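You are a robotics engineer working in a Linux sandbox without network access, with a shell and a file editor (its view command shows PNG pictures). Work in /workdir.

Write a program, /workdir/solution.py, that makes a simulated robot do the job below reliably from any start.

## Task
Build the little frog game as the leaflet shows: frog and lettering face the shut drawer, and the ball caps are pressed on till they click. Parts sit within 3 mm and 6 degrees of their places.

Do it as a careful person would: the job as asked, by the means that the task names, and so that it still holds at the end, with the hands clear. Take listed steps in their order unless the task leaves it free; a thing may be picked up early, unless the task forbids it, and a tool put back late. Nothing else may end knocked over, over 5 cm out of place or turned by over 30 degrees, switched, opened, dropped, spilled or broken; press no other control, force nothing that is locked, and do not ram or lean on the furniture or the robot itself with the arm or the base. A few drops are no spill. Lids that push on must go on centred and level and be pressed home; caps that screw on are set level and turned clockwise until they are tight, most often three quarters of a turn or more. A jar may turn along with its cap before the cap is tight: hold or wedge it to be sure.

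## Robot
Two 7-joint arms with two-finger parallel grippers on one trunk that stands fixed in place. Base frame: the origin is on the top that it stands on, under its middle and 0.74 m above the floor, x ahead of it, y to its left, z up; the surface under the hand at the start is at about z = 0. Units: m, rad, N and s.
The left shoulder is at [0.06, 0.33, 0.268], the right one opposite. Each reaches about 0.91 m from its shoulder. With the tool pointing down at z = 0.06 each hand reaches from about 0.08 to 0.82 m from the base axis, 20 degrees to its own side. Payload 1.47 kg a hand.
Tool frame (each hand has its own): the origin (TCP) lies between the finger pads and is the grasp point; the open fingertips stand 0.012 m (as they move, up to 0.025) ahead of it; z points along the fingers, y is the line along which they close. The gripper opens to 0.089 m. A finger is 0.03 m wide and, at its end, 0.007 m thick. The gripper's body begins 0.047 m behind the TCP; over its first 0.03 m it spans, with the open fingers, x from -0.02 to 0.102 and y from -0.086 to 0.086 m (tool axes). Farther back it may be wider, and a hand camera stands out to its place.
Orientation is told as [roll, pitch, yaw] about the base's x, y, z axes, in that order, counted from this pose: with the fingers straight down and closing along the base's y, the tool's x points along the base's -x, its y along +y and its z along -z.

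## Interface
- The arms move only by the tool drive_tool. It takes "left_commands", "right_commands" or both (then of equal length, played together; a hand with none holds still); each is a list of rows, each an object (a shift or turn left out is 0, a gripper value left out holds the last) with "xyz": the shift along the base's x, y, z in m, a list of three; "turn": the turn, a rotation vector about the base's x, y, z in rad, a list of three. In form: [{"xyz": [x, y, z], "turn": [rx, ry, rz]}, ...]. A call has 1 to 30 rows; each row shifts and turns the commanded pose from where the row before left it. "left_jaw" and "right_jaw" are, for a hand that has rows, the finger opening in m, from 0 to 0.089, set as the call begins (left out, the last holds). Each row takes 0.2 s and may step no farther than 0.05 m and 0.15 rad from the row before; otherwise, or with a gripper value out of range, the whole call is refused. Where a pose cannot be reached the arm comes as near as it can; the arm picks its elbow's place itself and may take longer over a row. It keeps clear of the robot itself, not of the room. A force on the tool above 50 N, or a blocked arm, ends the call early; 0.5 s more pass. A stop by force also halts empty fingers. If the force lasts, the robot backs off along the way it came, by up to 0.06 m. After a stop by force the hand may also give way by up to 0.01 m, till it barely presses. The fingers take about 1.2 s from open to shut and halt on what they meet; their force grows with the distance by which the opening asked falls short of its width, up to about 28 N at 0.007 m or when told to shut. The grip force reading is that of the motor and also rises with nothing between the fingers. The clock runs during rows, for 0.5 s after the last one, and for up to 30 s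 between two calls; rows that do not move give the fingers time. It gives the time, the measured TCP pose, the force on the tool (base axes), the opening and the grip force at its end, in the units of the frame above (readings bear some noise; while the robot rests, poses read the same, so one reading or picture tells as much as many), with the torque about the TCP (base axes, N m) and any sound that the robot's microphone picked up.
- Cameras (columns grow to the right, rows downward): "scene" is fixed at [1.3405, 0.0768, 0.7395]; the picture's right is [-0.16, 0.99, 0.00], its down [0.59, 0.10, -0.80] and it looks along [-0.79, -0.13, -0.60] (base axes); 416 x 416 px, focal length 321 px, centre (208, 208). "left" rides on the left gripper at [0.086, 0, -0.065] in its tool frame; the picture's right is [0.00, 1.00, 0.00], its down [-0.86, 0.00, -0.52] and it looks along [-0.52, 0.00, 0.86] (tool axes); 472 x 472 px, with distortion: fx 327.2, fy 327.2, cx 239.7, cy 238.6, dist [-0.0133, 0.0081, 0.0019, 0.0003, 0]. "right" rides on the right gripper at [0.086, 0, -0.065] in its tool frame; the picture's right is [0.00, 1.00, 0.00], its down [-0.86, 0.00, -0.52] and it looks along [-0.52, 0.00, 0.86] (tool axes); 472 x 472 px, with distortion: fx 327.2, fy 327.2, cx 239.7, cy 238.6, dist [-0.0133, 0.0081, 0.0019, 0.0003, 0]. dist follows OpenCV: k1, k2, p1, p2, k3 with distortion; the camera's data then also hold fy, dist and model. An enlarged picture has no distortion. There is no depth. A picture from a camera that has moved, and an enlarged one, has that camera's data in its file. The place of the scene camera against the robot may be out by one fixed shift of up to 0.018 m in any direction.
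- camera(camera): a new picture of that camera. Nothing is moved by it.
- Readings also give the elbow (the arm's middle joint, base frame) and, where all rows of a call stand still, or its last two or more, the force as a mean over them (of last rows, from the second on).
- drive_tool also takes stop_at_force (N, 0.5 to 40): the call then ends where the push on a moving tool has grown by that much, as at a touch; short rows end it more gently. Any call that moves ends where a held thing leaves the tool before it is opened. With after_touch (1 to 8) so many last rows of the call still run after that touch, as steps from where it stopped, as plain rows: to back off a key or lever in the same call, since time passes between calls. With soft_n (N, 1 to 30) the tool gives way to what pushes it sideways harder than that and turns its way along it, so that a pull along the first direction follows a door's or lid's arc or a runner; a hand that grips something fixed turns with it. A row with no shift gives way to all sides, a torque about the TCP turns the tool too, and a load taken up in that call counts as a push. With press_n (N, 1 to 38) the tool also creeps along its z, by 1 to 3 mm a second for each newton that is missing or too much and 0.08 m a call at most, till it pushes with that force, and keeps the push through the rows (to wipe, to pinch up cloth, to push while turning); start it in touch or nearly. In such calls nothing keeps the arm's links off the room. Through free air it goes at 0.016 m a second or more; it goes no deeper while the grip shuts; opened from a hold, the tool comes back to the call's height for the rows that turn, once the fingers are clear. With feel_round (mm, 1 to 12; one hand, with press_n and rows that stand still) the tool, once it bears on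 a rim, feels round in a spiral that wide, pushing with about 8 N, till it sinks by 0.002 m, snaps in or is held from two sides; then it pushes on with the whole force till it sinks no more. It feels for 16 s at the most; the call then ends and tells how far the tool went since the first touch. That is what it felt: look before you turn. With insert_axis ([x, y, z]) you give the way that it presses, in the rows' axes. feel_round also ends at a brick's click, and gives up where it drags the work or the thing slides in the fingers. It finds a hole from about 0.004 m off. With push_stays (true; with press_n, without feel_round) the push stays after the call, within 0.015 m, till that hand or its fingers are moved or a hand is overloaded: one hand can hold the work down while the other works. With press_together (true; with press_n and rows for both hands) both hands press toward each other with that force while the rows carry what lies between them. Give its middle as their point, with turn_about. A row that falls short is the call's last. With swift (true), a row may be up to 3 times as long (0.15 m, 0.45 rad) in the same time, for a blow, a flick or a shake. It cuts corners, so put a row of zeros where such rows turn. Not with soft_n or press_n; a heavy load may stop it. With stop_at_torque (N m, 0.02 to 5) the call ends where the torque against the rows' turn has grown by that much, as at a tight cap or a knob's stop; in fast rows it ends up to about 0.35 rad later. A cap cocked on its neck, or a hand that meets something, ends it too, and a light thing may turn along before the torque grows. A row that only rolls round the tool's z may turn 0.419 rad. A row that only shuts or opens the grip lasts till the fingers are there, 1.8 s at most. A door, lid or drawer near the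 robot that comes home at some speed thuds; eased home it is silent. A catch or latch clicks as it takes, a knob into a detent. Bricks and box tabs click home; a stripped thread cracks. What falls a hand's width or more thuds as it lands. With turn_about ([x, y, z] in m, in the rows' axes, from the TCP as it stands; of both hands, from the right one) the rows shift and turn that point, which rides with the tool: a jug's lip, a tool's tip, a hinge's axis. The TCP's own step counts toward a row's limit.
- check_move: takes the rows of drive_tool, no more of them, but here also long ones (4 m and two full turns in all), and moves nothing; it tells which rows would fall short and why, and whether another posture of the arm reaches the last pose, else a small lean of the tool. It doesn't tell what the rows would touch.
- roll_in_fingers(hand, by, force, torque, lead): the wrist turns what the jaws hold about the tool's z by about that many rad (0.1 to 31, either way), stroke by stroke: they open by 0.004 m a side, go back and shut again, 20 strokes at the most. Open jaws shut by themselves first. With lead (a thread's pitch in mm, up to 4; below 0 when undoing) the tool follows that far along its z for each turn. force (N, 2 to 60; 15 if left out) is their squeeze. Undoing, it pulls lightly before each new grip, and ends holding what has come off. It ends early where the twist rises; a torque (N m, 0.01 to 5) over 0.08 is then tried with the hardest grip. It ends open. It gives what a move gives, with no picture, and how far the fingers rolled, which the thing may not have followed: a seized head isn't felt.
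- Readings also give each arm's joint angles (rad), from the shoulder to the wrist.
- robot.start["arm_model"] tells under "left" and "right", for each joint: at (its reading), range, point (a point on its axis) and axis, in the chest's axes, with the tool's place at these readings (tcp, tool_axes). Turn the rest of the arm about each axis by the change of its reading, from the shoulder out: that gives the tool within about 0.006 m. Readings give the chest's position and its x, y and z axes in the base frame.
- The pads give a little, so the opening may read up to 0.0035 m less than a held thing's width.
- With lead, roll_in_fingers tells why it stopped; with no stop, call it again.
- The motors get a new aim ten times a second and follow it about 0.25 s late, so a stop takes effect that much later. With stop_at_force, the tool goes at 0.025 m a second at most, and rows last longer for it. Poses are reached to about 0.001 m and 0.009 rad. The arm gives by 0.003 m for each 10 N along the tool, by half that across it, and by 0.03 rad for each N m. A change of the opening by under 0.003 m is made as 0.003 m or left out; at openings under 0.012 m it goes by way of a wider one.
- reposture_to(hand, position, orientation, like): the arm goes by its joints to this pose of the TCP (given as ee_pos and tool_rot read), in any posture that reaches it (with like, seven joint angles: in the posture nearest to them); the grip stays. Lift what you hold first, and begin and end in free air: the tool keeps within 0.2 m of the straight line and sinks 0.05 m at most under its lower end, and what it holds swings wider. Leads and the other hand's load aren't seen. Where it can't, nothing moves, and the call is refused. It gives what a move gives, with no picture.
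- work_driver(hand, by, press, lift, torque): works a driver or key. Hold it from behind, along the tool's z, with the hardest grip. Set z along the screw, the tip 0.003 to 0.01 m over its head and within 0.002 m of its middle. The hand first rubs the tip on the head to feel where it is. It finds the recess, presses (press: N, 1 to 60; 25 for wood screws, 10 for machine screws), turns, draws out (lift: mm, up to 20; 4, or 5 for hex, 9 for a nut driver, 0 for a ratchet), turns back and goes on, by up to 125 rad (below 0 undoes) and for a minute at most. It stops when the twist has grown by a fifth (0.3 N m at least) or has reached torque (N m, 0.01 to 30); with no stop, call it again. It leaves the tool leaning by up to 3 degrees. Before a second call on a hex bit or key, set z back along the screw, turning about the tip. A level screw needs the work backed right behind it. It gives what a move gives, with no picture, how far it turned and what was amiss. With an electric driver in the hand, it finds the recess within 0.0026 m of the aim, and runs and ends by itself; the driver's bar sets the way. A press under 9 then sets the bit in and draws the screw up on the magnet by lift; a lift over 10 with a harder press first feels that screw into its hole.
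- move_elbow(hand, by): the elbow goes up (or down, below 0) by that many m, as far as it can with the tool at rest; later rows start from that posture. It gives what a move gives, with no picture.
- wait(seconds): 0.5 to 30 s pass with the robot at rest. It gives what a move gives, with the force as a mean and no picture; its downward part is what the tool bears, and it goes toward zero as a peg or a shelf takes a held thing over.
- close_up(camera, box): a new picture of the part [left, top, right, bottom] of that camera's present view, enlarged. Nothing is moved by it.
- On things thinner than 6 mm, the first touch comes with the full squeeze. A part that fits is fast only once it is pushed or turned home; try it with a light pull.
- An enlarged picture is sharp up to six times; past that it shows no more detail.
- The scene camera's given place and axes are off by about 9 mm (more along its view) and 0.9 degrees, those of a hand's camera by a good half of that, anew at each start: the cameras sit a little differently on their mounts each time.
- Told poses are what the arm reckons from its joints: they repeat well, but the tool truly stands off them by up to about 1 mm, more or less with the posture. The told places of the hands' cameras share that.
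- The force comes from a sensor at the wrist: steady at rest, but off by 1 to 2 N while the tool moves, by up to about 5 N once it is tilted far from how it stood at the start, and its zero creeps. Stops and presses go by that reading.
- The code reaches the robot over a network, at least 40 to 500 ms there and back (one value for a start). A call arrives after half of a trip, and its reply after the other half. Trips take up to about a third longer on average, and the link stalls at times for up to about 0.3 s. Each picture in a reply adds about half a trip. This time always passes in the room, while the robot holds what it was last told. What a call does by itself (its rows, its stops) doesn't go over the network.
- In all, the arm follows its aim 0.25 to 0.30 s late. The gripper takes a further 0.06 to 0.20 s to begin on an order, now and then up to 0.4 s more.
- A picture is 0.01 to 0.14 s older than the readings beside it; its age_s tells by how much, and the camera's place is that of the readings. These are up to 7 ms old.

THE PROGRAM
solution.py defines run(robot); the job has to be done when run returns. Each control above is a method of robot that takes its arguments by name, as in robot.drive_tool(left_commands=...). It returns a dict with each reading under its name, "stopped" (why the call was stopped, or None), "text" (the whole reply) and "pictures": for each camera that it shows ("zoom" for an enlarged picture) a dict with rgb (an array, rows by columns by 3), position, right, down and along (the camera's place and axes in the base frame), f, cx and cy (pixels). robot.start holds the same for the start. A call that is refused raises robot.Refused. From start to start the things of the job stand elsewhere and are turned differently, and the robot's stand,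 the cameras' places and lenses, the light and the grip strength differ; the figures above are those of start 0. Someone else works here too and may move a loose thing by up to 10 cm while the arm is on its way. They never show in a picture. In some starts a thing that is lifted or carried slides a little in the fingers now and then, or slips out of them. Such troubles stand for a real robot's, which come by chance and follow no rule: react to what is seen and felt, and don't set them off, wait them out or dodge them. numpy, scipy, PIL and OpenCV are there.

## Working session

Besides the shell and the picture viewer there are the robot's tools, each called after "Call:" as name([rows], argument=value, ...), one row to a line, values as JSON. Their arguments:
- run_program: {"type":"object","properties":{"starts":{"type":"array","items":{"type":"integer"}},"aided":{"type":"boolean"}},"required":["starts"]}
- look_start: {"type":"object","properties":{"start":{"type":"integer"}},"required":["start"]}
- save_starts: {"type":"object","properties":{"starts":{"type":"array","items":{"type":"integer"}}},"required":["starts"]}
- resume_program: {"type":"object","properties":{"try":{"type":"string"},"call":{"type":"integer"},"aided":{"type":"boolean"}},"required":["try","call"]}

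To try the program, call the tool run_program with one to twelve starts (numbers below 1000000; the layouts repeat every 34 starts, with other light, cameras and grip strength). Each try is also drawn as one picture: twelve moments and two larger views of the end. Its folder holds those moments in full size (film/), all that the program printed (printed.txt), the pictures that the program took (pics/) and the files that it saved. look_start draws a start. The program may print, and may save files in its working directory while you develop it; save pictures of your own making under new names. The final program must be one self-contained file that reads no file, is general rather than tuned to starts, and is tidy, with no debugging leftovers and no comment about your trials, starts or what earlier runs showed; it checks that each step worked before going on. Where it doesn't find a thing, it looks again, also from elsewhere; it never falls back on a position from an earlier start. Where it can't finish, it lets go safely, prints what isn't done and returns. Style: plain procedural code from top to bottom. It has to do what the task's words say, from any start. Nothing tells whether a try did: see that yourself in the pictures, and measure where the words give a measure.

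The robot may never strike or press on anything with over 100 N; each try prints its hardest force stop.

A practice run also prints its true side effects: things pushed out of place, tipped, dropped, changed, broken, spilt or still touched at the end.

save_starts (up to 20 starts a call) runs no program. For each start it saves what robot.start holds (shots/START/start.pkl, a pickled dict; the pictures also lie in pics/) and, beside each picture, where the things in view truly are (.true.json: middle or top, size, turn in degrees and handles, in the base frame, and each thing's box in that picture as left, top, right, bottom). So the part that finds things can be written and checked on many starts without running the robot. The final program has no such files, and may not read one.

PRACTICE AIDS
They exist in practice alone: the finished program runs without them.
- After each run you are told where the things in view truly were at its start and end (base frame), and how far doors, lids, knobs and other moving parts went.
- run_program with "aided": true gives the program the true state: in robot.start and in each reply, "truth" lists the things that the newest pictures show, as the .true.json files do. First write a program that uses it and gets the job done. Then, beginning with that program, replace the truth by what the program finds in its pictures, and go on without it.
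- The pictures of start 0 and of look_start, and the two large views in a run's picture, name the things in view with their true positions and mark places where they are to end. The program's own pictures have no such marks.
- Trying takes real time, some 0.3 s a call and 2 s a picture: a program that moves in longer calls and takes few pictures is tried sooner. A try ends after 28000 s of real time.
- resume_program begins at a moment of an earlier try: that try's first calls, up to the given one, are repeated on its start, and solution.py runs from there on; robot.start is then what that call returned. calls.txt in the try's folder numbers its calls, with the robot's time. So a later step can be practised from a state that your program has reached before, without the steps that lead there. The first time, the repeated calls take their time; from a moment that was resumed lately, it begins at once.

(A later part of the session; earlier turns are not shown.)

```bash
cd /workdir; cat src/50_motion.py
```

```text
# ---------------------------------------------------------------- moving

class Failed(Exception):
    """A step didn't work out."""


ARM = {}  # the robot, its last reading, the tool's pose, and the part in the hand with its pose in the tool's frame
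SKINS = {kind: skin(pieces, np.clip(extent(body_of(kind, np.eye(4)))[1] / 35, 2.5, 8)) for kind, pieces in PIECES.items()}
DOWN = spin(PI * Y_AXIS)
LENS_PLACE = (86.3, 0, -64.7)  # of the hand's camera, in the tool's frame; the tool's readings have a steady offset from it
CRUISE = 215.0  # what is carried this high passes over everything but the leaflet


def note(reading):
    axes = Rotation.from_euler('xyz', reading['right_tool_rot']).as_matrix() @ DOWN[:3, :3]
    ARM.update(reading=reading, tool=frame(axes, 1000 * np.array(reading['right_ee_pos']) + ARM['offset']),
               width=1000 * reading['right_width'], force=np.array(reading['right_force']))
    ARM['heard'] += reading.get('heard') or ''
    return reading['stopped']


def forward(joints, side='right'):
    """Tool poses for rows of joint angles, with the direction of each joint's axis and a point on it."""
    model = ARM['start']['arm_model'][side]
    poses = np.tile(shift(*1000 * np.array(ARM['start']['chest position'])), (len(joints), 1, 1))
    axes, points = [], []
    for axis, point, angles in zip(unit(np.array(model['axis'])), 1000 * np.array(model['point']), (np.array(joints) - model['at']).T):
        axes.append(poses[:, :3, :3] @ axis)
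        points.append(poses[:, :3, :3] @ point + poses[:, :3, 3])
        cross = np.cross(np.eye(3), axis)
        step = np.tile(np.eye(4), (len(joints), 1, 1))
        step[:, :3, :3] += np.multiply.outer(np.sin(angles), cross) + np.multiply.outer(1 - np.cos(angles), cross @ cross)
        step[:, :3, 3] = point - step[:, :3, :3] @ point
        poses = poses @ step
    return poses @ frame(np.transpose(model['tool_axes']), 1000 * np.array(model['tcp'])), np.stack(axes, 1), np.stack(points, 1)


def postures(poses):
    """For each of the tool poses: the joint angles with the elbow up, their room to the limits, and the joints' places."""
    poses = np.array(poses)
    joints = np.tile([0, 0.2, 0, 1.5, 0, 1.3, 0], (len(poses), 1))
    joints[:, 0] = np.arctan2(*(poses[:, :2, 3] - ARM['shoulder'][:2]).T[::-1])
    roll = forward(joints)[0][:, :3, :3].transpose(0, 2, 1) @ poses[:, :3, :3]
    joints[:, 6] = np.arctan2(roll[:, 1, 0] - roll[:, 0, 1], roll[:, 0, 0] + roll[:, 1, 1])
    for _ in range(14):
        now, axes, points = forward(joints)
        turn = now[:, :3, :3].transpose(0, 2, 1), poses[:, :3, :3].transpose(0, 2, 1)
        error = np.c_[(poses - now)[:, :3, 3] / 300, np.cross(*turn).sum(1) / 2]
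        slopes = np.concatenate([np.cross(axes, now[:, None, :3, 3] - points) / 300, axes], 2)
        slopes[:, 2] = 0
        step = (slopes @ np.linalg.solve(slopes.transpose(0, 2, 1) @ slopes + 1e-4 * np.eye(6), error[..., None]))[..., 0]
        joints += step / np.maximum(1, 2 * abs(step).max(1, keepdims=True))
    joints[:, 6] = (joints[:, 6] + PI) % (2 * PI) - PI
    low, high = np.array(ARM['start']['arm_model']['right']['range']).T
    low = np.maximum(low + 0.08, [-9, -9, -9, 0.68, -2.2, 0.2, -9])
    high = np.minimum(high - 0.08, [9, 9, 9, 9, 2.2, 2.4, 9])
    room = np.minimum(joints - low, high - joints).min(1)
    return joints, np.where(norm(error, axis=1) < 0.002, room, -1), points


def others_than(*names):
    """The things whose places are known, less these and what the hand holds."""
    return [body for name, body in WORLD.items() if name not in names and name != ARM['held'] and not body.get('lost')]


def obstacles(*left_out):
    """Points on all other things, the highest first."""
    points = np.vstack([carry(body['pose'], SKINS[body['kind']]) for body in others_than(*left_out)])
    return points[np.argsort(-points[:, 2])]


def above(points, height):
    return points[:bisect.bisect(points, -height, key=lambda point: -point[2])]


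def box_gap(points, pose, low, high, limit):
    """The least distance from the points to any of the boxes, counted up to the limit."""
    local = (points - pose[:3, 3]) @ pose[:3, :3]
    for axis in (1, 0, 2):
        local = local[(local[:, axis] > low[:, axis].min() - limit) & (local[:, axis] < high[:, axis].max() + limit)]
    local = local[:, None]
    return np.sqrt((np.maximum(np.maximum(low - local, local - high), 0) ** 2).sum(2).min(initial=limit ** 2))


def arm_gap(points, chain):
    """The least distance from the arm's links to the points."""
    chain = np.vstack([(chain[0] + chain[3]) / 2, chain[[3, 4, 6]]])
    points = above(points, chain[:, 2].min() - 80)[::3]
    points = points[norm(points[:, :2] - ARM['shoulder'][:2], axis=1) > 70]
    gaps = [norm(points - a - np.outer(np.clip((points - a) @ (b - a) / norm(b - a) ** 2, 0, 1), b - a), axis=1).min(initial=999)
            for a, b in zip(chain, chain[1:])]
    return min(*gaps, *chain[:, 2]) - 58


def gap_at(points, pose, chain, boxes, limit):
    """The gap that the boxes at this pose and the arm keep from the points, counted up to the limit."""
    return min(box_gap(above(points, lowest(pose, *boxes) - limit), pose, *boxes, limit), arm_gap(points, chain))


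def moving_boxes():
    """The boxes of the hand, and one round what it holds."""
    low, high = hand_boxes(ARM['width'])
    if ARM['held']:
        corners = corners_of(dict(WORLD[ARM['held']], pose=ARM['hold']))
        low, high = np.vstack([low, corners.min(0)]), np.vstack([high, corners.max(0)])
    return low, high


def lowest(poses, low, high):
    """The height of the lowest corner of the boxes, at each of the poses."""
    ups = np.array(poses)[..., 2, None, :3]
    return np.minimum(ups * low, ups * high).sum(-1).min(-1) + np.array(poses)[..., 2, 3]


def drive(poses, pace=45.0, **options):
    """Takes the tool through the poses, by at most pace mm a row. Gives the reason if it was stopped."""
    rows, last = [], ARM['tool']
    for pose in poses:
        move, turn = pose[:3, 3] - last[:3, 3], turn_between(last, pose)
        count = int(max(norm(move), norm(turn) * 320) / pace) + 1
        rows += [dict(xyz=(move / count / 1000).tolist(), turn=(turn / count).tolist())] * count
        last = pose
    for first in range(0, len(rows), 30):
        if note(ARM['robot'].drive_tool(right_commands=rows[first:first + 30], **options)):
            break
    return ARM['reading']['stopped']


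def stay(rows=2, **options):
    return note(ARM['robot'].drive_tool(right_commands=[{}] * rows, **options))


def set_jaw(width):
    stay(2, right_jaw=float(np.clip(width, 0, 89)) / 1000)
    for _ in range(4):
        before = ARM['width']
        stay(1)
        if abs(ARM['width'] - before) < 0.3:
            break


def raised(pose, height):
    """The pose lifted till all of the hand is at that height, and drawn in as far as the arm's reach asks."""
    pose = shift(z=max(0, height - lowest(pose, *moving_boxes()))) @ pose
    inward = unit((ARM['shoulder'] - pose[:3, 3]) * [1, 1, 0])
    options = [shift(*inward * step) @ pose for step in (0, 15, 30, 50, 75, 100, 140, 180, -30, -60, -100)]
    return options[np.argmax(postures(options)[1] > -0.06)]


def route(stations):
    """For each leg between the stations, the poses along which the joints turn evenly, and the joints' places."""
    joints = postures(stations)[0]
    roll = ARM['reading']['right_joint angles'][6]
    ends = np.where(np.arange(len(joints)) < len(joints) / 2, roll, joints[-1, 6])
    joints[:, 6] += 2 * PI * np.round((ends - joints[:, 6]) / (2 * PI))
    legs = []
    for start, goal, first, last in zip(stations, stations[1:], joints, joints[1:]):
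        count = int(max(abs(last - first).max() / 0.06, norm(goal[:3, 3] - start[:3, 3]) / 20)) + 1
        poses, _, chains = forward(np.linspace(first, last, count + 1)[1:])
        line = np.linspace(start[:3, 3], goal[:3, 3], count + 1)[1:]
        straight = slice(0 if norm(goal[:2, 3] - start[:2, 3]) < 190 else 2, 3)
        poses[:, straight, 3] = line[:, straight]
        poses[-1] = goal
        legs.append((list(poses), list(chains)))
    return legs


def thinned(poses):
    """As few of the poses as rows of full length need."""
    kept = [ARM['tool']]
    for pose, following in zip(poses, poses[1:]):
        if norm(following[:3, 3] - kept[-1][:3, 3]) > 44 or norm(turn_between(kept[-1], following)) > 0.137:
            kept.append(pose)
    return kept[1:] + poses[-1:]


def lowered(poses, points, boxes):
    """The poses of a route, let down as far as there is room, so that a part that slips doesn't fall far."""
    needs = []
    for pose in poses[:-1]:
        options = [shift(z=-depth) @ pose for depth in np.arange(0, max(1, lowest(pose, *boxes) - 40), 20)]
        clear = itertools.takewhile(lambda each: each[1] > -0.06 and gap_at(points, each[0], each[2], boxes, 30) > 27,
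                                    zip(options, *postures(options)[1:]))
        needs.append(min((option[2, 3] for option, _, _ in clear), default=pose[2, 3]))
    needs = ndimage.grey_dilation(needs + [poses[-1][2, 3]], structure=np.minimum(0, 50 - 25 * abs(np.arange(-8, 9))), mode='nearest')
    return [shift(z=min(0, need - pose[2, 3])) @ pose for need, pose in zip(needs, poses)]


def free_route(goal):
    """A way to the goal that keeps clear of everything: the poses up and over, and those down."""
    points, boxes, start = obstacles(), moving_boxes(), ARM['tool']
    near = norm(goal[:2, 3] - start[:2, 3]) < 30 and norm(turn_between(start, goal)) < 0.35
    best = -np.inf, None, None
    for pull, height in [(0, 0)] * int(near) + list(itertools.product((0, 0.5, 0.9), (CRUISE, CRUISE + 50, CRUISE + 100))):
        first, last = raised(start, height), raised(goal, height)
        detour = [raised(shift(*pull * (WORKPLACE - pose[:2, 3])) @ pose, height) for pose in (first, last) if pull]
        legs = route([start, first, *detour, last, goal])
        poses, chains = (sum((leg[k] for leg in legs), []) for k in (0, 1))
        gaps = np.array([gap_at(points, pose, chain, boxes, 30) for pose, chain in zip(poses, chains)])
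        ends = np.minimum(*(norm(np.array(poses)[:, :3, 3] - end[:3, 3], axis=1) for end in (start, goal)))
        margin = (gaps - np.clip(ends / 12 - 1, 0.5, 18)).min()
        if margin > best[0] + 2 * bool(pull) and (not pull or postures(detour)[1].min() > -0.06):
            best = margin, poses, len(legs[-1][0])
        if best[0] >= 0:
            break
    margin, poses, down = best
    if margin < -15:
        raise Failed('there is no free way for the hand')
    if ARM['held'] and extent(held_body())[1] < 60:
        poses = lowered(poses, points, boxes)
    return poses[:-down], poses[-down:]


def travel(goal, jaw=None):
    """Takes the tool through free air to the goal: up, over, and gently down."""
    options = {} if jaw is None else dict(right_jaw=jaw / 1000)
    for _ in range(3):
        over, down = free_route(goal)
        stopped = None if all(at(pose) for pose in over) else drive(thinned(over), **options)
        if not stopped and not at(goal):
            straighten()
            stopped = drive(thinned(down), stop_at_force=10, **options)
        if stopped and 'blocked' not in stopped:
            raise Failed(f'the hand was {stopped}')
        straighten()
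        if at(goal):
            if jaw is not None and abs(ARM['width'] - jaw) > 2:
                set_jaw(jaw)
            return
    raise Failed('the hand did not arrive')


def at(pose):
    return norm(pose[:3, 3] - ARM['tool'][:3, 3]) < 3 and norm(turn_between(pose, ARM['tool'])) < 0.03


def reposture(side, joints):
    pose = forward([joints], side)[0][0]
    angles = Rotation.from_matrix((pose @ DOWN)[:3, :3]).as_euler('xyz')
    note(ARM['robot'].reposture_to(hand=side, position=(pose[:3, 3] / 1000).tolist(), orientation=angles.tolist(), like=list(joints)))


def straighten():
    """The elbow wanders off to a side as the arm follows rows; this brings it back."""
    joints, room, chain = (each[0] for each in postures([ARM['tool']]))
    if norm(1000 * np.array(ARM['reading']['right_elbow']) - chain[3]) > 30:
        note(ARM['robot'].move_elbow(hand='right', by=0.3))
    if abs(ARM['reading']['right_joint angles'][2]) > 0.7 and room > 0:
        poses, _, chains = forward(np.linspace(ARM['reading']['right_joint angles'], joints, 8))
        points, boxes = obstacles(), moving_boxes()
        if min(min(gap_at(points, pose, links, boxes, 70), lowest(pose, *boxes)) for pose, links in zip(poses, chains)) > 60:
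            with contextlib.suppress(ARM['robot'].Refused):
                reposture('right', joints.tolist())


def park_left_arm():
    for swing in (-0.9, -1.6, -2.3):
        reposture('left', [swing, 0.35, 0, 0.9, 0, 1.5, -1])


def held_body():
    return body_of(WORLD[ARM['held']]['kind'], ARM['tool'] @ ARM['hold'])


def look(camera='right', middle=None, radius=None):
    """A new view, enlarged round a ball if one is given."""
    lens = ARM['start']['pictures'][camera]
    size = len(lens['rgb'])
    centre, half = np.full(2, size / 2), size / 2
    if middle is not None:
        eye = ARM['tool'] @ ARM['lens'] if camera == 'right' else told_eye(lens)
        spot = carry(inv(eye @ MOUNT[camera]), middle)
        depth = max(spot[2], 1)
        half = np.clip(lens['f'] * radius * norm(spot) / depth ** 2, size / 12, size / 2)
        centre = np.clip([lens['cx'], lens['cy']] + lens['f'] * spot[:2] / depth, half, size - half)
    left, top, side = int(centre[0] - half), int(centre[1] - half), int(2 * half)
    reply = ARM['robot'].close_up(camera=camera, box=[left, top, left + side, top + side])
    picture = reply['pictures']['zoom']
    ARM['heard'] += reply.get('heard') or ''
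    if camera == 'right':
        ARM['tool'] = told_eye(picture) @ inv(ARM['lens'])
    screens = [hand_body(ARM['tool'], ARM['width'])]
    if camera == 'scene':
        screens.append(arm_body(forward([ARM['reading']['right_joint angles']])[2][0], ARM['tool']))
    return view_of(picture, camera, screens + ([held_body()] if ARM['held'] else []))


def begin(robot):
    ARM.update(robot=robot, start=robot.start, held=None, hold=None, heard='', used=[])
    poses, _, points = forward([robot.start['arm_model']['right']['at']])
    eye = told_eye(robot.start['pictures']['right'])
    lens = frame((inv(poses[0]) @ eye)[:3, :3], LENS_PLACE)
    ARM.update(shoulder=points[0, 0], lens=lens, offset=(eye @ inv(lens) - poses[0])[:3, 3])
    note(robot.start)
    WORLD.clear()
    WORLD['robot'] = body_of('robot', np.eye(4))
    for camera in MOUNT:
        MOUNT[camera] = np.eye(4)
        GREY[camera] = table_grey(robot.start['pictures'][camera])
```

```bash
cd /workdir; cat src/60_survey.py src/75_lane.py
```

```text
# ---------------------------------------------------------------- surveying the table

FREE = (8, 8, 8, 0.02, 0.02, 0.05)
REACHES = {'case': 130, 'drawer': 80, 'board rack': 90, 'peg rack': 110, 'back': 60, 'side': 60}  # from a spot of colour to the middle
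# Where the hand looks over the table from: bearing and distance from the shoulder, and which way it faces from that bearing.
SWEEP = [(-5, 520, -115), (15, 400, -140), (15, 540, -30), (50, 480, 100),
         (75, 430, 40), (35, 560, -60), (30, 330, 170), (-20, 400, 60), (0, 600, 30), (40, 400, -100)]


def upright(x, y, z, heading):
    """The tool pointing down, with its camera looking along the heading."""
    return flat(x, y, heading, z) @ DOWN


def azimuth(place):
    return np.arctan2(*(place[:2] - ARM['shoulder'][:2])[::-1])


def lookout(place, turn):
    """A pose high up from which the hand's camera sees a place, facing that many degrees from the arm's own way."""
    heading = azimuth(place) + turn * DEG
    return raised(upright(*carry(flat(*place[:2], heading), (-90, 0, 310)), heading), CRUISE)


def sweep_poses():
    return [upright(*carry(flat(*ARM['shoulder'][:2], bearing * DEG), (radius, 0, 400)), (bearing + turn) * DEG)
            for bearing, radius, turn in SWEEP]


def visits(poses):
    """Takes the hand to each of the poses in turn; an empty hand leaves out those that it can't get to."""
    for pose in poses:
        try:
            travel(pose, None if ARM['held'] else 89)
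        except Failed:
            if ARM['held']:
                raise
        else:
            yield pose


def close_views(middle, radius):
    """Enlarged views of a place, from three sides and from the scene camera."""
    views = [look('right', middle, radius) for _ in visits(lookout(middle, turn) for turn in (60, 180, 300))]
    return views + [look('scene', middle, radius)]


def calibrate(camera, fits, pose, leeway):
    """Finds how the camera truly sits from fits of the case in single views; gives the case's pose and the worst misfit."""
    matches = [body['matches'][0] for body in fits]
    mount = MOUNT[camera]
    priors = np.r_[[12 if camera == 'scene' else 5] * 3, [0.012] * 3, leeway, ([0.3] * 3 + [0.001] * 3) * len(fits)]

    def errors(values):
        sixes = (values * priors).reshape(-1, 6)
        eyes = [match['view']['told'] @ twist(slop) @ mount @ twist(sixes[0]) for match, slop in zip(matches, sixes[2:])]
        pixels = [misses(match, pose @ twist(sixes[1]), eye) / match['grain'] for match, eye in zip(matches, eyes)]
        return np.concatenate([np.arcsinh(np.concatenate(pixels)), values])

    values = optimize.least_squares(errors, np.zeros(len(priors)), max_nfev=40).x
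    sixes = (values * priors).reshape(-1, 6)
    MOUNT[camera] = mount @ twist(sixes[0])
    return pose @ twist(sixes[1]), abs(values[12:]).max()


def best_spot(kind, views, others):
    found = [locate(kind, views, others, spot, REACHES.get(kind, 30)) for spot in spots(kind, views, others, 3)]
    return max(found, key=lambda body: body['merit'], default=dict(merit=0))


def calibrate_hand(case):
    """Looks at the case from all round. Gives the views, or None if they don't agree on its place."""
    views, fits = [], []
    for turn, aside in ((60, 0), (180, 80), (180, -80), (300, 0)):
        heading = azimuth(case['pose'][:3, 3]) + turn * DEG
        travel(upright(*carry(flat(*case['pose'][:2, 3], heading), (-70, aside, 280)), heading), jaw=89)
        views.append(look())
        if not fits:
            case = locate('case', views, [], case['pose'][:3, 3], 160)
        fits.append(fit(case, views[-1:], [], 20, FREE))
        if fits[-1]['score'] < 0.7:
            return None
    pose, misfit = calibrate('right', fits, case['pose'], (10, 10, 0.15, 0.0005, 0.0005, 0.05))
    if misfit > 5:
        MOUNT['right'] = np.eye(4)
        return None
    WORLD['case'] = body_of('case', flat(*pose[:2, 3], yaw_of(pose)))
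    return views


def calibrate_scene():
    case = WORLD['case']
    for zoom in (1.8, 1.05):
        middle, radius = extent(case)
        view = look('scene', middle, zoom * radius)
        seen = case
        if zoom > 1.5:
            seen = locate('case', [view], [], middle, 80)
            seen['pose'] = flat(*seen['pose'][:2, 3], yaw_of(case['pose']))
        seen = fit(seen, [view], others_than('case'), 10, (20, 20, 20, 0.02, 0.02, 0.03))
        if seen['score'] > 0.5:
            calibrate('scene', [seen], case['pose'], [0.01] * 3 + [1e-4] * 3)


def stereo_points(views):
    """Places of the features that pairs of views share."""
    finder = cv2.SIFT_create(contrastThreshold=0.02)
    features = [finder.detectAndCompute(view['rgb'].mean(2).astype(np.uint8), None) for view in views]
    points = [np.zeros((0, 3))]
    for i, j in itertools.combinations(range(len(views)), 2):
        if min(len(features[i][0]), len(features[j][0])) < 2:
            continue
        pairs = [a for a, b in cv2.BFMatcher().knnMatch(features[i][1], features[j][1], k=2) if a.distance < 0.8 * b.distance]
        first, one = rays(views[i], np.array([features[i][0][a.queryIdx].pt for a in pairs]).reshape(-1, 2))
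        second, two = rays(views[j], np.array([features[j][0][a.trainIdx].pt for a in pairs]).reshape(-1, 2))
        across = np.cross(one, two)
        depth = (np.cross(second - first, two) * across).sum(1) / ((across ** 2).sum(1) + 1e-9)
        good = (abs(unit(across) @ (second - first)) < 2.5) & (norm(across, axis=1) > 0.12) & (depth > 100) & (depth < 900)
        points.append((first + one * depth[:, None])[good])
    return np.vstack(points)


def find_leaflet(views):
    """The leaflet is the leaning plane that holds the most features."""
    points = stereo_points(views)
    points = points[(points[:, 2] > 20) & (points[:, 2] < 270)]
    best = np.zeros(0, bool), None
    for yaw in np.arange(360) * DEG if len(points) else []:
        backs = points @ [-np.sin(yaw), np.cos(yaw), -LEAN]
        near = abs(backs - backs[:, None]) < 4
        if near.sum(1).max() > best[0].sum():
            best = near[near.sum(1).argmax()], yaw
    if best[0].sum() > 50 and np.ptp(points[best[0], 2]) > 100:
        along, back, up = carry(flat(0, 0, -best[1]), points[best[0]]).T
        slope, foot = np.polyfit(along, back - LEAN * up, 1)
        middle = np.quantile(along, [0.01, 0.99]).mean()
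        WORLD['leaflet'] = body_of('leaflet', flat(0, 0, best[1]) @ flat(middle, foot + slope * middle, slope))


def find_things(views):
    """Adds what is still unknown and is seen in the views to the world."""
    if 'leaflet' not in WORLD:
        find_leaflet(views)
    for kind in ('drawer', 'board rack', 'peg rack', 'frog'):
        body = best_spot(kind, views, others_than()) if kind not in WORLD else dict(merit=0)
        if body['merit'] > 0.5:
            WORLD[kind] = body_of(kind, body['pose'])
            for part, slot in SLOTS.get(kind, []):
                WORLD[new_name(part)] = dict(body_of(part, body['pose'] @ slot), base=kind, seat=slot, rack=kind, slot=slot)
    reds = [max((locate(kind, views, others_than(), spot, 20) for kind in ('cap', 'wheel')), key=lambda body: body['merit'])
            for spot in spots('cap', views, others_than(), 6)]
    for body in sorted(reds, key=lambda body: -body['merit']):
        if body['merit'] > 0.5 and new_name(body['kind']) and all(norm(extent(body)[0] - extent(other)[0]) > 22 for other in others_than()):
            WORLD[new_name(body['kind'])] = body_of(body['kind'], body['pose'])


def new_name(kind):
    return next((name for name in PARTS if name.split()[0] == kind and name not in WORLD), None)


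def find_case():
    """Finds the case and, by it, how the cameras sit. Gives the hand's views of it."""
    for pose in sweep_poses()[:5]:
        case = best_spot('case', [look('scene'), look()], others_than())
        views = calibrate_hand(case) if case['merit'] > 0.4 else None
        if views:
            calibrate_scene()
            return views
        travel(pose)
    raise Failed('the case was not found')


def survey():
    park_left_arm()
    views = find_case()
    for count, _ in enumerate(visits(sweep_poses()), 1):
        views.append(look())
        if count >= 4 and count % 2 == 0:
            find_things(views)
            if all(name in WORLD for name in PARTS + ['leaflet']):
                return
    missing = [name for name in PARTS if name not in WORLD]
    if missing:
        raise Failed('not found: ' + ', '.join(missing))


def ground_for(name):
    """The things that a part may come to lie on."""
    return [WORLD[base] for base in ('case', 'drawer', 'peg rack', 'board rack') if base != name]


def examine(name, spot):
    """Looks closely at a place for a part that may lie there any way up, or as it last stood."""
    kind, reach = WORLD[name]['kind'], REACHES.get(WORLD[name]['kind'], 25)
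    rests = [shift(z=levels(spot, ground_for(name))) @ resting(kind, up) for up in UPS.get(kind, []) + tumbles(kind)]
    starts = turned(rests, range(0, 360, 15)) + [centred(WORLD[name])]
    return locate(kind, close_views(spot, extent(WORLD[name])[1] + reach + 10), others_than(name), spot, reach, starts, fallen=True)


def find_again(name):
    """Looks for a thing that isn't where it was: round its last place first, then all over the table."""
    kind, near = WORLD[name]['kind'], extent(WORLD[name])[0] * [1, 1, 0]
    others, views, tried, best = others_than(name, *contents(name)), [], [], dict(merit=0)
    for _ in visits([lookout(near, turn) for turn in (120, 240, 40)] + [raised(pose, CRUISE) for pose in sweep_poses()]):
        views += [look()] + ([look('scene', near, 330)] if len(views) < 3 else [])
        if name in PARTS[1:]:
            fresh = [spot for spot in spots(kind, views, others, 12, ground_for(name), 0.05) if all(norm(spot - old) > 20 for old in tried)]
            tried += fresh[:1]
            body = examine(name, fresh[0]) if fresh else dict(merit=0)
        else:
            body = best_spot(kind, views, others)
        best = max(best, body, key=lambda each: each['merit'])
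        if best['merit'] > (0.62 if len(views) < 7 or kind == 'post' else 0.5):
            WORLD[name].update(base=None, lost=False)
            move_base(name, best['pose'])
            return
    raise Failed(f'the {name} was not found again')


# ---------------------------------------------------------------- making room for the drawer

def patch(xs, ys):
    """Points all over a level rectangle."""
    spans = [np.linspace(*ends, int(np.ptp(ends) / 22) + 2) for ends in (xs, ys)]
    return np.array(list(itertools.product(*spans, [0])))


FOOTPRINT = patch((-120, 120), (-110, 110))
LANE = np.vstack([patch((-108, 108), (-326, -110)), patch((-11, 11), (-350, -326))])  # what the drawer sweeps on its way in


def gaps_to(names, area, offsets, yaws):
    """The gap between the named things and an area of the case, for each turn and each shift of the case."""
    cell, middle = 4.0, WORLD['case']['pose'][:2, 3]
    free = np.ones((320, 320), bool)
    for name in names:
        for piece in WORLD[name]['pieces']:
            ring = cv2.convexHull(np.round((carry(WORLD[name]['pose'], piece['corners'])[:, :2] - middle) / cell + 160).astype(np.int32))
            cv2.fillConvexPoly(free.view(np.uint8), ring, 0)
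    distance = ndimage.distance_transform_edt(free).T * cell if not free.all() else np.full(free.shape, 999.0)
    cells = [np.round((offsets[..., None, :] + carry(flat(0, 0, yaw), area)[:, :2]) / cell + 160).astype(int) for yaw in yaws]
    return np.array([distance[each[..., 0], each[..., 1]].min(-1) for each in cells])


def cheapest_walks(weights):
    """Walks over a grid of turns and shifts from its middle: the cost of each cell, and the cell before it."""
    numbers = np.arange(weights.size).reshape(weights.shape)
    starts, ends, costs = [], [], []
    for step in set(itertools.product((-1, 0, 1), repeat=3)) - {(0, 0, 0)}:
        here, there = (tuple(slice(max(0, -s * k), size - max(0, s * k)) for k, size in zip(step, weights.shape)) for s in (1, -1))
        starts.append(numbers[here].ravel())
        ends.append(numbers[there].ravel())
        costs.append(weights[there].ravel() * norm(np.multiply(step, (1.3, 1, 1))))
    graph = sparse.csr_matrix((np.concatenate(costs), (np.concatenate(starts), np.concatenate(ends))))
    return sparse.csgraph.dijkstra(graph, indices=weights.size // 2, return_predecessors=True)


def plan_lane():
    """Finds a pose of the case, its present one if that will do, at which the drawer can go in.

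    Gives the case's poses on the way there, and the small parts that have to make room.
    """
    case = WORLD['case']['pose']
    small = [name for name in PARTS[1:] if not WORLD[name].get('base') and not WORLD[name].get('lost')]
    fixed = [name for name in WORLD if name not in PARTS + ['case']]
    offsets, yaws = level_grid((0, 0, 0), 180, 10)[..., :2], yaw_of(case) + np.arange(-36, 37) * 5 * DEG
    poses = lambda numbers: [flat(*case[:2, 3] + offsets[i, j], yaws[k]) for k, i, j in zip(*np.unravel_index(numbers, swept.shape))]
    swept, lane = gaps_to(fixed + ['drawer'], FOOTPRINT, offsets, yaws), gaps_to(fixed, LANE, offsets, yaws)
    start = swept.size // 2
    weights = 1 + 3 * np.maximum(0, 3 - swept / 10) ** 2 + 1000 * (swept < min(16, swept.flat[start]))
    weights += 3 * (gaps_to(small, FOOTPRINT, offsets, yaws) < 20)
    costs, before = cheapest_walks(weights)
    costs = costs.reshape(swept.shape) + sum(15 * (gaps_to([name], LANE, offsets, yaws) < 12) for name in small)
    costs += np.maximum(0, 35 - lane) + np.maximum(0, 40 - swept) / 2
    for point, least, most in (((0, -240, 0), 280, 680), ((-110, 100, 0), 240, 690), ((110, 100, 0), 240, 690)):
        places = case[:2, 3] + offsets + np.array([carry(flat(0, 0, yaw), point)[:2] for yaw in yaws])[:, None, None]
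        radius = norm(places - ARM['shoulder'][:2], axis=-1)
        costs += np.maximum(0, np.maximum(least + 30 - radius, radius - most + 30)) ** 2 / 40
    staying = costs.flat[start] - 60 if lane.flat[start] >= 8 else np.inf
    costs[lane < 20] = np.inf
    costs.flat[start] = staying
    choices, refused = pickable('drawer', WORLD['drawer']['pose'], obstacles('drawer')), []
    for goal in np.argsort(costs, axis=None)[:20000]:
        cell = np.array(np.unravel_index(goal, costs.shape))
        if costs.flat[goal] > 1000 or len(refused) > 40:
            break
        if any(abs(cell - other).max() < 3 for other in refused):
            continue
        numbers = [goal]
        while numbers[0] != start:
            numbers.insert(0, before[numbers[0]])
        path = poses(numbers)
        area = spatial.cKDTree(swept_area(path)[:, :2])
        in_way = [name for name in small if area.query(corners_of(WORLD[name])[:, :2])[0].min() < (16 if goal == start else 26)]
        move_base('case', path[-1])
        grasp = best_pair(choices, ways_in('drawer'), obstacles('drawer', *in_way))
        move_base('case', case)
        if grasp and (goal == start or grasp['cost'] < 4):
            return path, in_way
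        refused.append(cell)
    raise Failed('there is no room to slide the drawer in')


def swept_area(path):
    """Points all over where the case goes on its path, and the drawer after it."""
    return np.vstack([carry(pose, FOOTPRINT) for pose in path[1:]] + [carry(path[-1], LANE)])


def strokes_along(path, post):
    """Poses of the case along a path, shuffled to and fro in line with the post by which it is held.

    A grip on a post can't twist the heavy case while it stands, but it can while it slides.
    """
    opposite, along, poses = -post * [1, 1, 0], unit(post * [1, 1, 0]), []
    for first, second in zip(path, path[1:]):
        turn = turn_between(first, second)[2]
        count = int(max(abs(turn) / (1.25 * DEG), norm(np.cross(carry(inv(first) @ second, opposite) - opposite, along)) / 2.5) + 0.99)
        for share in np.linspace(0, 1, max(count, 1) + 1)[1:]:
            pose = flat(*first[:2, 3] + share * (second - first)[:2, 3], yaw_of(first) + share * turn)
            poses.append(pose @ shift(*along * (6 if len(poses) % 2 else -6)))
    return poses + [path[-1]]


def walking_grasp(path):
    """The square grasp on a tall post that follows the most of the path, with that part of the path."""
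    points, best = obstacles('case'), None
    for grasp in pickable('case', WORLD['case']['pose'], points):
        if grasp['hold'][2, 2] < -0.99 and min(abs(carry(grasp['hold'], pinch[0])[0]) for pinch in PINCHES['case']) < 1:
            tools = [pose @ inv(grasp['hold']) for pose in path]
            joints, room, chains = postures(tools)
            good = (room > 0.08) & (abs(np.diff(joints[:, 6], prepend=joints[0, 6])) < 1)
            good &= [gap_at(points, tool, chain, hand_boxes(grasp['jaw']), 20) > 15 for tool, chain in zip(tools, chains)]
            count = np.argmin(np.r_[good, False])
            if count > 1 and (not best or (count, room[:count].min()) > best['worth']):
                best = dict(grasp, worth=(count, room[:count].min()), path=path[:count])
    return best
```

```bash
cd /workdir; cat src/70_grasps.py
```

```text
# ---------------------------------------------------------------- choosing grasps

# Where the fingers may pinch: the point, the closing axis, the width there, how far the tips go past the point, and a cost.
PINCHES = {
    'case': [((s * 109, 99, 148), axis, 22, (14,), 0) for s in SIDES for axis in (X_AXIS, Y_AXIS)],
    'drawer': ([((s * 34, y, 22), X_AXIS, 5, (11,), abs(y - 60) / 300) for s in SIDES for y in (30, 55, 85, 115, 145)]
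               + [((s * 95.5, 80, 22), X_AXIS, 5, (14,), 1.5) for s in SIDES] + [((0, 192.5, 22), Y_AXIS, 5, (14,), 2)]),
    'knob': [((0, -27, 19), X_AXIS, 22, (8,), 0)],
    'frog': ([((0, y, 6), X_AXIS, 46, (4, 2, 0), abs(y) / 30) for y in (0, -17, 17)]
             + [((0, 10, 21), X_AXIS, 45, (12, 8, 4), 0.8), ((0, -3, 22), Y_AXIS, 63, (12, 6), 1.5)]
             + [((x, 0, 5), Y_AXIS, 58, (8, 4, 1), 1 + abs(x) / 30) for x in (0, -12, 12)]),
    'bridge': [((0, 0, 41), Y_AXIS, 12, (10, 6), 0), ((0, 0, 10), X_AXIS, 58, (4, 2, 0), 0.5), ((0, 0, 16), X_AXIS, 58, (3, 1, -1), 0.7)],
    'post': [((0, 0, 26), X_AXIS, 12, (10, 6, 3, 0), 0), ((0, 0, 26), Y_AXIS, 18, (10, 6, 3, 0), 0.2), ((0, 0, 15), Z_AXIS, 50, (4,), 2)],
    'wheel': [((0, 0, 0), axis, 28.7, (13, 9, 5, 0), 0) for axis in (Y_AXIS, Z_AXIS)] + [((0, 0, 0), X_AXIS, 62, (8, 5), 0.5)],
    'back': [((0, 0, 108), Y_AXIS, 6, (16, 10), 0)],
    'side': [((20, 0, 56), Y_AXIS, 6, (16, 10), 0)],
    'cap': [((0, 0, 18), axis, 25, (11, 8, 5), 0) for axis in (X_AXIS, Y_AXIS)] + [((0, 0, 17.5), Z_AXIS, 35, (10, 7), 0.5)]}
STAND_OFF = 70.0  # how far from a part the hand stops for its last look


def grasps(pinches):
    """All the ways to lay the fingers on a part, in the part's frame.

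    A grasp has the tool's pose as the fingers shut and the span between them then, and the hold and width once the part is lifted.
    """
    found = []
    for point, axis, width, bites, cost in pinches:
        across = unit(np.cross(axis, np.eye(3)[np.argmin(abs(axis))]))
        start = frame(np.c_[across, axis, np.cross(across, axis)], point)
        for flip, pitch, (rank, bite), aside in itertools.product((0, PI), range(0, 360, 15), enumerate(bites), (0, -6, 6, -11, 11)):
            tool = start @ spin(pitch * DEG * Y_AXIS) @ spin(flip * Z_AXIS) @ shift(aside, 0, bite - finger_tip(width))
            found.append(dict(cost=cost + 0.15 * rank + (aside / 18) ** 2, tool=tool, span=width, hold=inv(tool), width=width))
    return found


@functools.lru_cache
def edge_grasps(kind):
    """Grasps of a board's faces all round its edge.

    Where the board lies too low for the hand, that comes at a slant, with one finger under the edge.
    """
    corners = PIECES[kind][0]['corners'][::2] * [1, 0, 1]
    ring = corners[spatial.ConvexHull(corners[:, ::2]).vertices]
    ring = np.vstack([ring, ring[0]])
    marks = np.r_[0, np.cumsum(norm(np.diff(ring, axis=0), axis=1))]
    rim = lambda mark: np.array([np.interp(mark % marks[-1], marks, column) for column in ring.T])
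    dense, found = skin(PIECES[kind][:1], 1.5), []
    for mark in np.arange(0, marks[-1], 22):
        along = unit(rim(mark + 10) - rim(mark - 10))
        edge = frame(np.c_[along, Y_AXIS, np.cross(along, Y_AXIS)], rim(mark))
        near = dense[norm(dense - rim(mark), axis=1) < 70]
        for slant, pitch, flip, bite in itertools.product((0, -18, 18, -32, 32, -44, 44), (0, -25, 25, -50, 50), (0, PI), (24, 16, 11)):
            pads = spin(pitch * DEG * Y_AXIS) @ spin(flip * Z_AXIS) @ shift(z=bite)
            tips = edge @ spin(slant * DEG * X_AXIS) @ pads
            x, y, z = carry(inv(tips), near).T
            between = y[(abs(x) < 16) & (z < 0)]
            if np.ptp(between) < 30 and abs(slant * pitch) < 1200:
                tool = tips @ shift(0, (between.min() + between.max()) / 2, -finger_tip(np.ptp(between)))
                found.append(dict(cost=(slant / 40) ** 2 + (pitch / 70) ** 2 + 16 / bite, tool=tool, span=np.ptp(between),
                                  hold=inv(edge @ pads @ shift(z=-finger_tip(6))), width=6, swings=slant != 0))
    return found


def rough_grasps(body):
    """Grasps across a part as it lies, from every side. They do for moving it, but it may turn as the fingers shut."""
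    middle, pinches = extent(body)[0], []
    for yaw in range(0, 180, 15):
        across = inv(flat(*middle[:2], yaw * DEG, middle[2])) @ body['pose']
        spans = corners_of(dict(body, pose=across))[:, 0]
        point = carry(inv(across), ((spans.min() + spans.max()) / 2, 0, 0))
        pinches += [(point, across[0, :3], np.ptp(spans), (9, 5, 2), np.ptp(spans) / 40)] * int(np.ptp(spans) < 75)
    return [dict(grasp, rough=True) for grasp in grasps(pinches)]


def arm_paths(paths):
    """For each list of tool poses: the poses, the joints' places, and the least room to the arm's limits."""
    paths = np.array(paths)
    joints, room, chains = (each.reshape(*paths.shape[:2], *each.shape[1:]) for each in postures(paths.reshape(-1, 4, 4)))
    return zip(paths, chains, np.where(np.ptp(joints[..., 6], axis=1) < 1.5, room.min(1), -1))


def free_room(points, path, chains, boxes, least, enough):
    """The gap that hand and arm keep from the points along a path, counted up to what is enough."""
    gap = enough
    for pose, chain in zip(path, chains):
        if gap > least:
            gap = gap_at(points, pose, chain, boxes, gap + 1e-3)
    return gap


def around(points, pose):
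    """The points that a hand at this pose, or the arm, could come near."""
    return points[(norm(points[:, :2] - pose[:2, 3], axis=1) < 300) | (points[:, 2] > 100)]


def pickable(name, pose, points, options=None):
    """The grasps with which the hand can come to a part that lies so and lift it, the cheapest first.

    A grasp that was used again and again costs more, so that another one gets its turn.
    """
    kind, points = WORLD[name]['kind'], around(points, pose)
    options = [grasp for grasp in (grasps(PINCHES[kind]) if options is None else options)
               if pose[2, :3] @ grasp['tool'][:3, 2] < -np.cos((88 if kind in BOARDS else 62) * DEG)
               and lowest(pose @ grasp['tool'], *hand_boxes(grasp['span'])) > 1.2]
    paths = [[pose @ grasp['tool'] @ shift(z=-back) for back in (0, STAND_OFF / 2, STAND_OFF)] + [shift(z=25) @ pose @ grasp['tool']]
             for grasp in options]
    used = [tool for part, tool in ARM['used'] if part == name]
    found = []
    for grasp, (path, chains, room) in zip(options, arm_paths(paths) if paths else []):
        tool, span = grasp['tool'], grasp['span']
        if room > 0 and all(box_gap(SKINS[kind], tool @ shift(z=-back), *hand_boxes(span + play), 2) > 1.5 for back, play in ((0, 4), (20, 8))):
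            for play in (14, 8):
                gap = free_room(points, path, chains, hand_boxes(span, play), 2, 10)
                if gap > 2 and ('swings' not in grasp or lowest(path[0], *hand_boxes(span, play)) > 2):
                    cost = np.arccos(min(1, -path[0][2, 2])) ** 2 + (10 - gap) / 16 + (14 - play) / 20 + max(0, 0.2 - room) * 2
                    cost += 0.5 * max(0, sum(norm(turn_between(tool, old)) < 0.4 and norm(tool[:3, 3] - old[:3, 3]) < 20 for old in used) - 2)
                    found.append(dict(grasp, cost=grasp['cost'] + cost, jaw=span + play))
                    break
    return sorted(found, key=lambda grasp: grasp['cost'])


def best_pair(choices, ways, points):
    """The cheapest grasp and way for which hand and arm have room. A way is (cost, the part's poses in turn).

    The hand likes to point down, and to have its camera on the upper side.
    """
    if not choices:
        return None
    rises = np.einsum('gij,wj->giw', [grasp['hold'][:3, :3] for grasp in choices], [poses[-1][2, :3] for _, poses in ways])
    costs = np.add.outer([grasp['cost'] for grasp in choices], [cost for cost, _ in ways])
    costs += np.arccos(np.clip(-rises[:, 2], -1, 1)) ** 2 + 0.7 * np.maximum(0, -rises[:, 0])
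    order = [(i, j) for i, j in zip(*np.unravel_index(np.argsort(costs, axis=None), costs.shape)) if rises[i, 2, j] < 0.05]
    best = None
    for first in range(0, min(len(order), 3000), 60):
        batch = [(costs[i, j], choices[i], ways[j][1]) for i, j in order[first:first + 60]]
        paths = [[pose @ inv(grasp['hold']) for pose in poses[::-1]] for _, grasp, poses in batch]
        paths = [path + [path[0] @ shift(z=-25), path[0] @ shift(z=-55)] for path in paths]
        for (cost, grasp, poses), (path, chains, room) in zip(batch, arm_paths(paths)):
            if best and cost > best['cost'] - 0.1:
                return best
            if room > 0 and lowest(path[0], *hand_boxes(grasp['width'])) > 1.2:
                gap = free_room(points, path, chains, hand_boxes(grasp['width'], 6), 1.3, 8)
                cost += (8 - gap) / 10 + max(0, 0.2 - room) * 2
                if gap > 1.3 and (not best or cost < best['cost']):
                    best = dict(grasp, cost=cost, way=poses)
    return best


ROLLS = {'back': (90, -90, 180), 'side': (90, 202.7)}  # a board can also stand in its rack on these other edges, till it is taken anew


def on_edge(kind, roll):
    """The pose of a board that is turned in its plane by that many degrees and stands on the origin."""
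    turn = spin(roll * DEG * Y_AXIS)
    corners = corners_of(body_of(kind, turn))
    foot = corners[corners[:, 2] < corners[:, 2].min() + 18, 0]
    return shift(-(foot.min() + foot.max()) / 2, 0, -corners[:, 2].min()) @ turn


def seats(name, base='case'):
    """The poses, in the frame of the case or of its rack, in which a part counts as put in."""
    kind, side = WORLD[name]['kind'], 1 if name.endswith('2') else -1
    if base != 'case':
        stands = [np.eye(4)] + [on_edge(kind, roll) for roll in ROLLS.get(kind, ())]
        return [WORLD[name]['slot'] @ spin(yaw * Z_AXIS) @ stand for stand in stands for yaw in (0, PI)]
    return {'drawer': [shift(0, -110, FLOOR)],
            'frog': [shift(0, 2, DECK)],
            'bridge': [flat(side * 68, 2, yaw, DECK) for yaw in (0, PI)],
            'post': [flat(side * 26, -64, yaw, DECK) for yaw in (0, PI)],
            'wheel': [flat(0, -64, yaw, DECK + 29.4) @ spin(roll * DEG * X_AXIS) for yaw in (0, PI) for roll in range(0, 360, 10)],
            'back': [shift(0, 99, DECK)],
            'side': [flat(side * 109, 0, PI / 2, DECK)],
            'cap': [flat(side * 110, 100, yaw * DEG, TALL_TOP) for yaw in range(0, 360, 15)]}[kind]


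# How far over its seat a part first meets the case, and how far over it the hand may let go.
ENTRY = {'frog': 9, 'bridge': 10, 'post': 10, 'wheel': 13, 'back': TALL_TOP - DECK, 'side': TALL_TOP - DECK, 'cap': 9}
LET_GO = {'drawer': (1.1,), 'frog': (0, 2, 4), 'bridge': (0, 2.5, 5), 'post': (0, 4), 'cap': (1,)}
HOVER = 12.0


def ways_in(name, base='case'):
    """The ways of a part into the case, or back into its rack. The drawer is carried in for a part of its length."""
    kind, pose = WORLD[name]['kind'], WORLD[base]['pose']
    if kind == 'drawer':
        return [((out / 110) ** 3, [pose @ seats(name)[0] @ shift(0, -y, LET_GO[kind][0]) for y in np.linspace(195 + HOVER, out, 4)])
                for out in range(55, 140, 15)]
    entry = ENTRY[kind] if base == 'case' else 18
    facing_out = lambda seat: (1 - seat[:2, 0] @ unit(seat[:2, 3])) / 4 if kind == 'cap' else 0
    on_end = lambda seat: 1.5 * (1 - seat[2, 2]) if kind in BOARDS else 0
    return [(facing_out(seat) + on_end(seat) + rank / 2, [pose @ shift(z=height) @ seat for height in np.linspace(entry + HOVER, drop, 3)])
            for seat in seats(name, base) for rank, drop in enumerate(LET_GO.get(kind, (0,)))]


def way_down(pose):
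    return [(0, [shift(z=height) @ pose for height in (30, 15, 0)])]


def grasp_for(name, ways, pose=None, options=None):
    """The best grasp of a part, where it lies or at the given pose, for one of the ways."""
    points = obstacles(name)
    return best_pair(pickable(name, WORLD[name]['pose'] if pose is None else pose, points, options), ways, points)


def free_spots(name, kept_free):
    """Places between the known things, and so on the table, where a part has room; the handiest first."""
    points = obstacles(name)
    grid = level_grid((*WORKPLACE, 0), 520, 20).reshape(-1, 3)[:, :2]
    grid = grid[(spatial.Delaunay(points[points[:, 2] < 10][::5, :2]).find_simplex(grid) >= 0) & (grid[:, 0] > 170)]
    gaps = spatial.cKDTree(points[:, :2]).query(grid)[0] - extent(WORLD[name])[1]
    spare = spatial.cKDTree(kept_free[:, :2]).query(grid)[0] - extent(WORLD[name])[1]
    costs = ((norm(grid - ARM['shoulder'][:2], axis=1) - 470) / 200) ** 2 + np.maximum(0, 1 - gaps / 90) * 2
    chosen = []
    for k in np.argsort(costs):
        if min(gaps[k], spare[k]) > 20 and len(chosen) < 8 and all(norm(grid[k] - spot) > 50 for spot in chosen):
            chosen.append(grid[k])
    return chosen


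# A frog that can't be set down upright is let go leaning, so that it settles on its plate, or else laid on its side or face.
FROG_UPS = [(0, 0, 1), (0, -0.25, 1), (0, 0.25, 1), (0, -0.55, 1), (0, 0.55, 1), (0.35, 0, 1), (-0.35, 0, 1), (1, 0, -0.1), (-1, 0, -0.1), (0, 1, 0.15)]


def place_aside(name, choices, kept_free):
    """A pose on the table to which one of the grasps takes a part, and from which it can then go in if there is such a one."""
    body, points, found = WORLD[name], obstacles(name), []
    ups = {'wheel': [Y_AXIS, Z_AXIS, -Y_AXIS, -Z_AXIS], 'frog': FROG_UPS}.get(body['kind']) or UPS.get(body['kind'], [Z_AXIS])
    for up, spot, yaw in itertools.product(ups, free_spots(name, kept_free), np.arange(0, 360, 45) * DEG):
        pose = flat(*spot, yaw) @ resting(body['kind'], up)
        if len(found) < 24 and best_pair(choices, way_down(pose), points):
            if grasp_for(name, ways_in(name), pose):
                return pose
            found.append(pose)
    return found[0] if found else None
```

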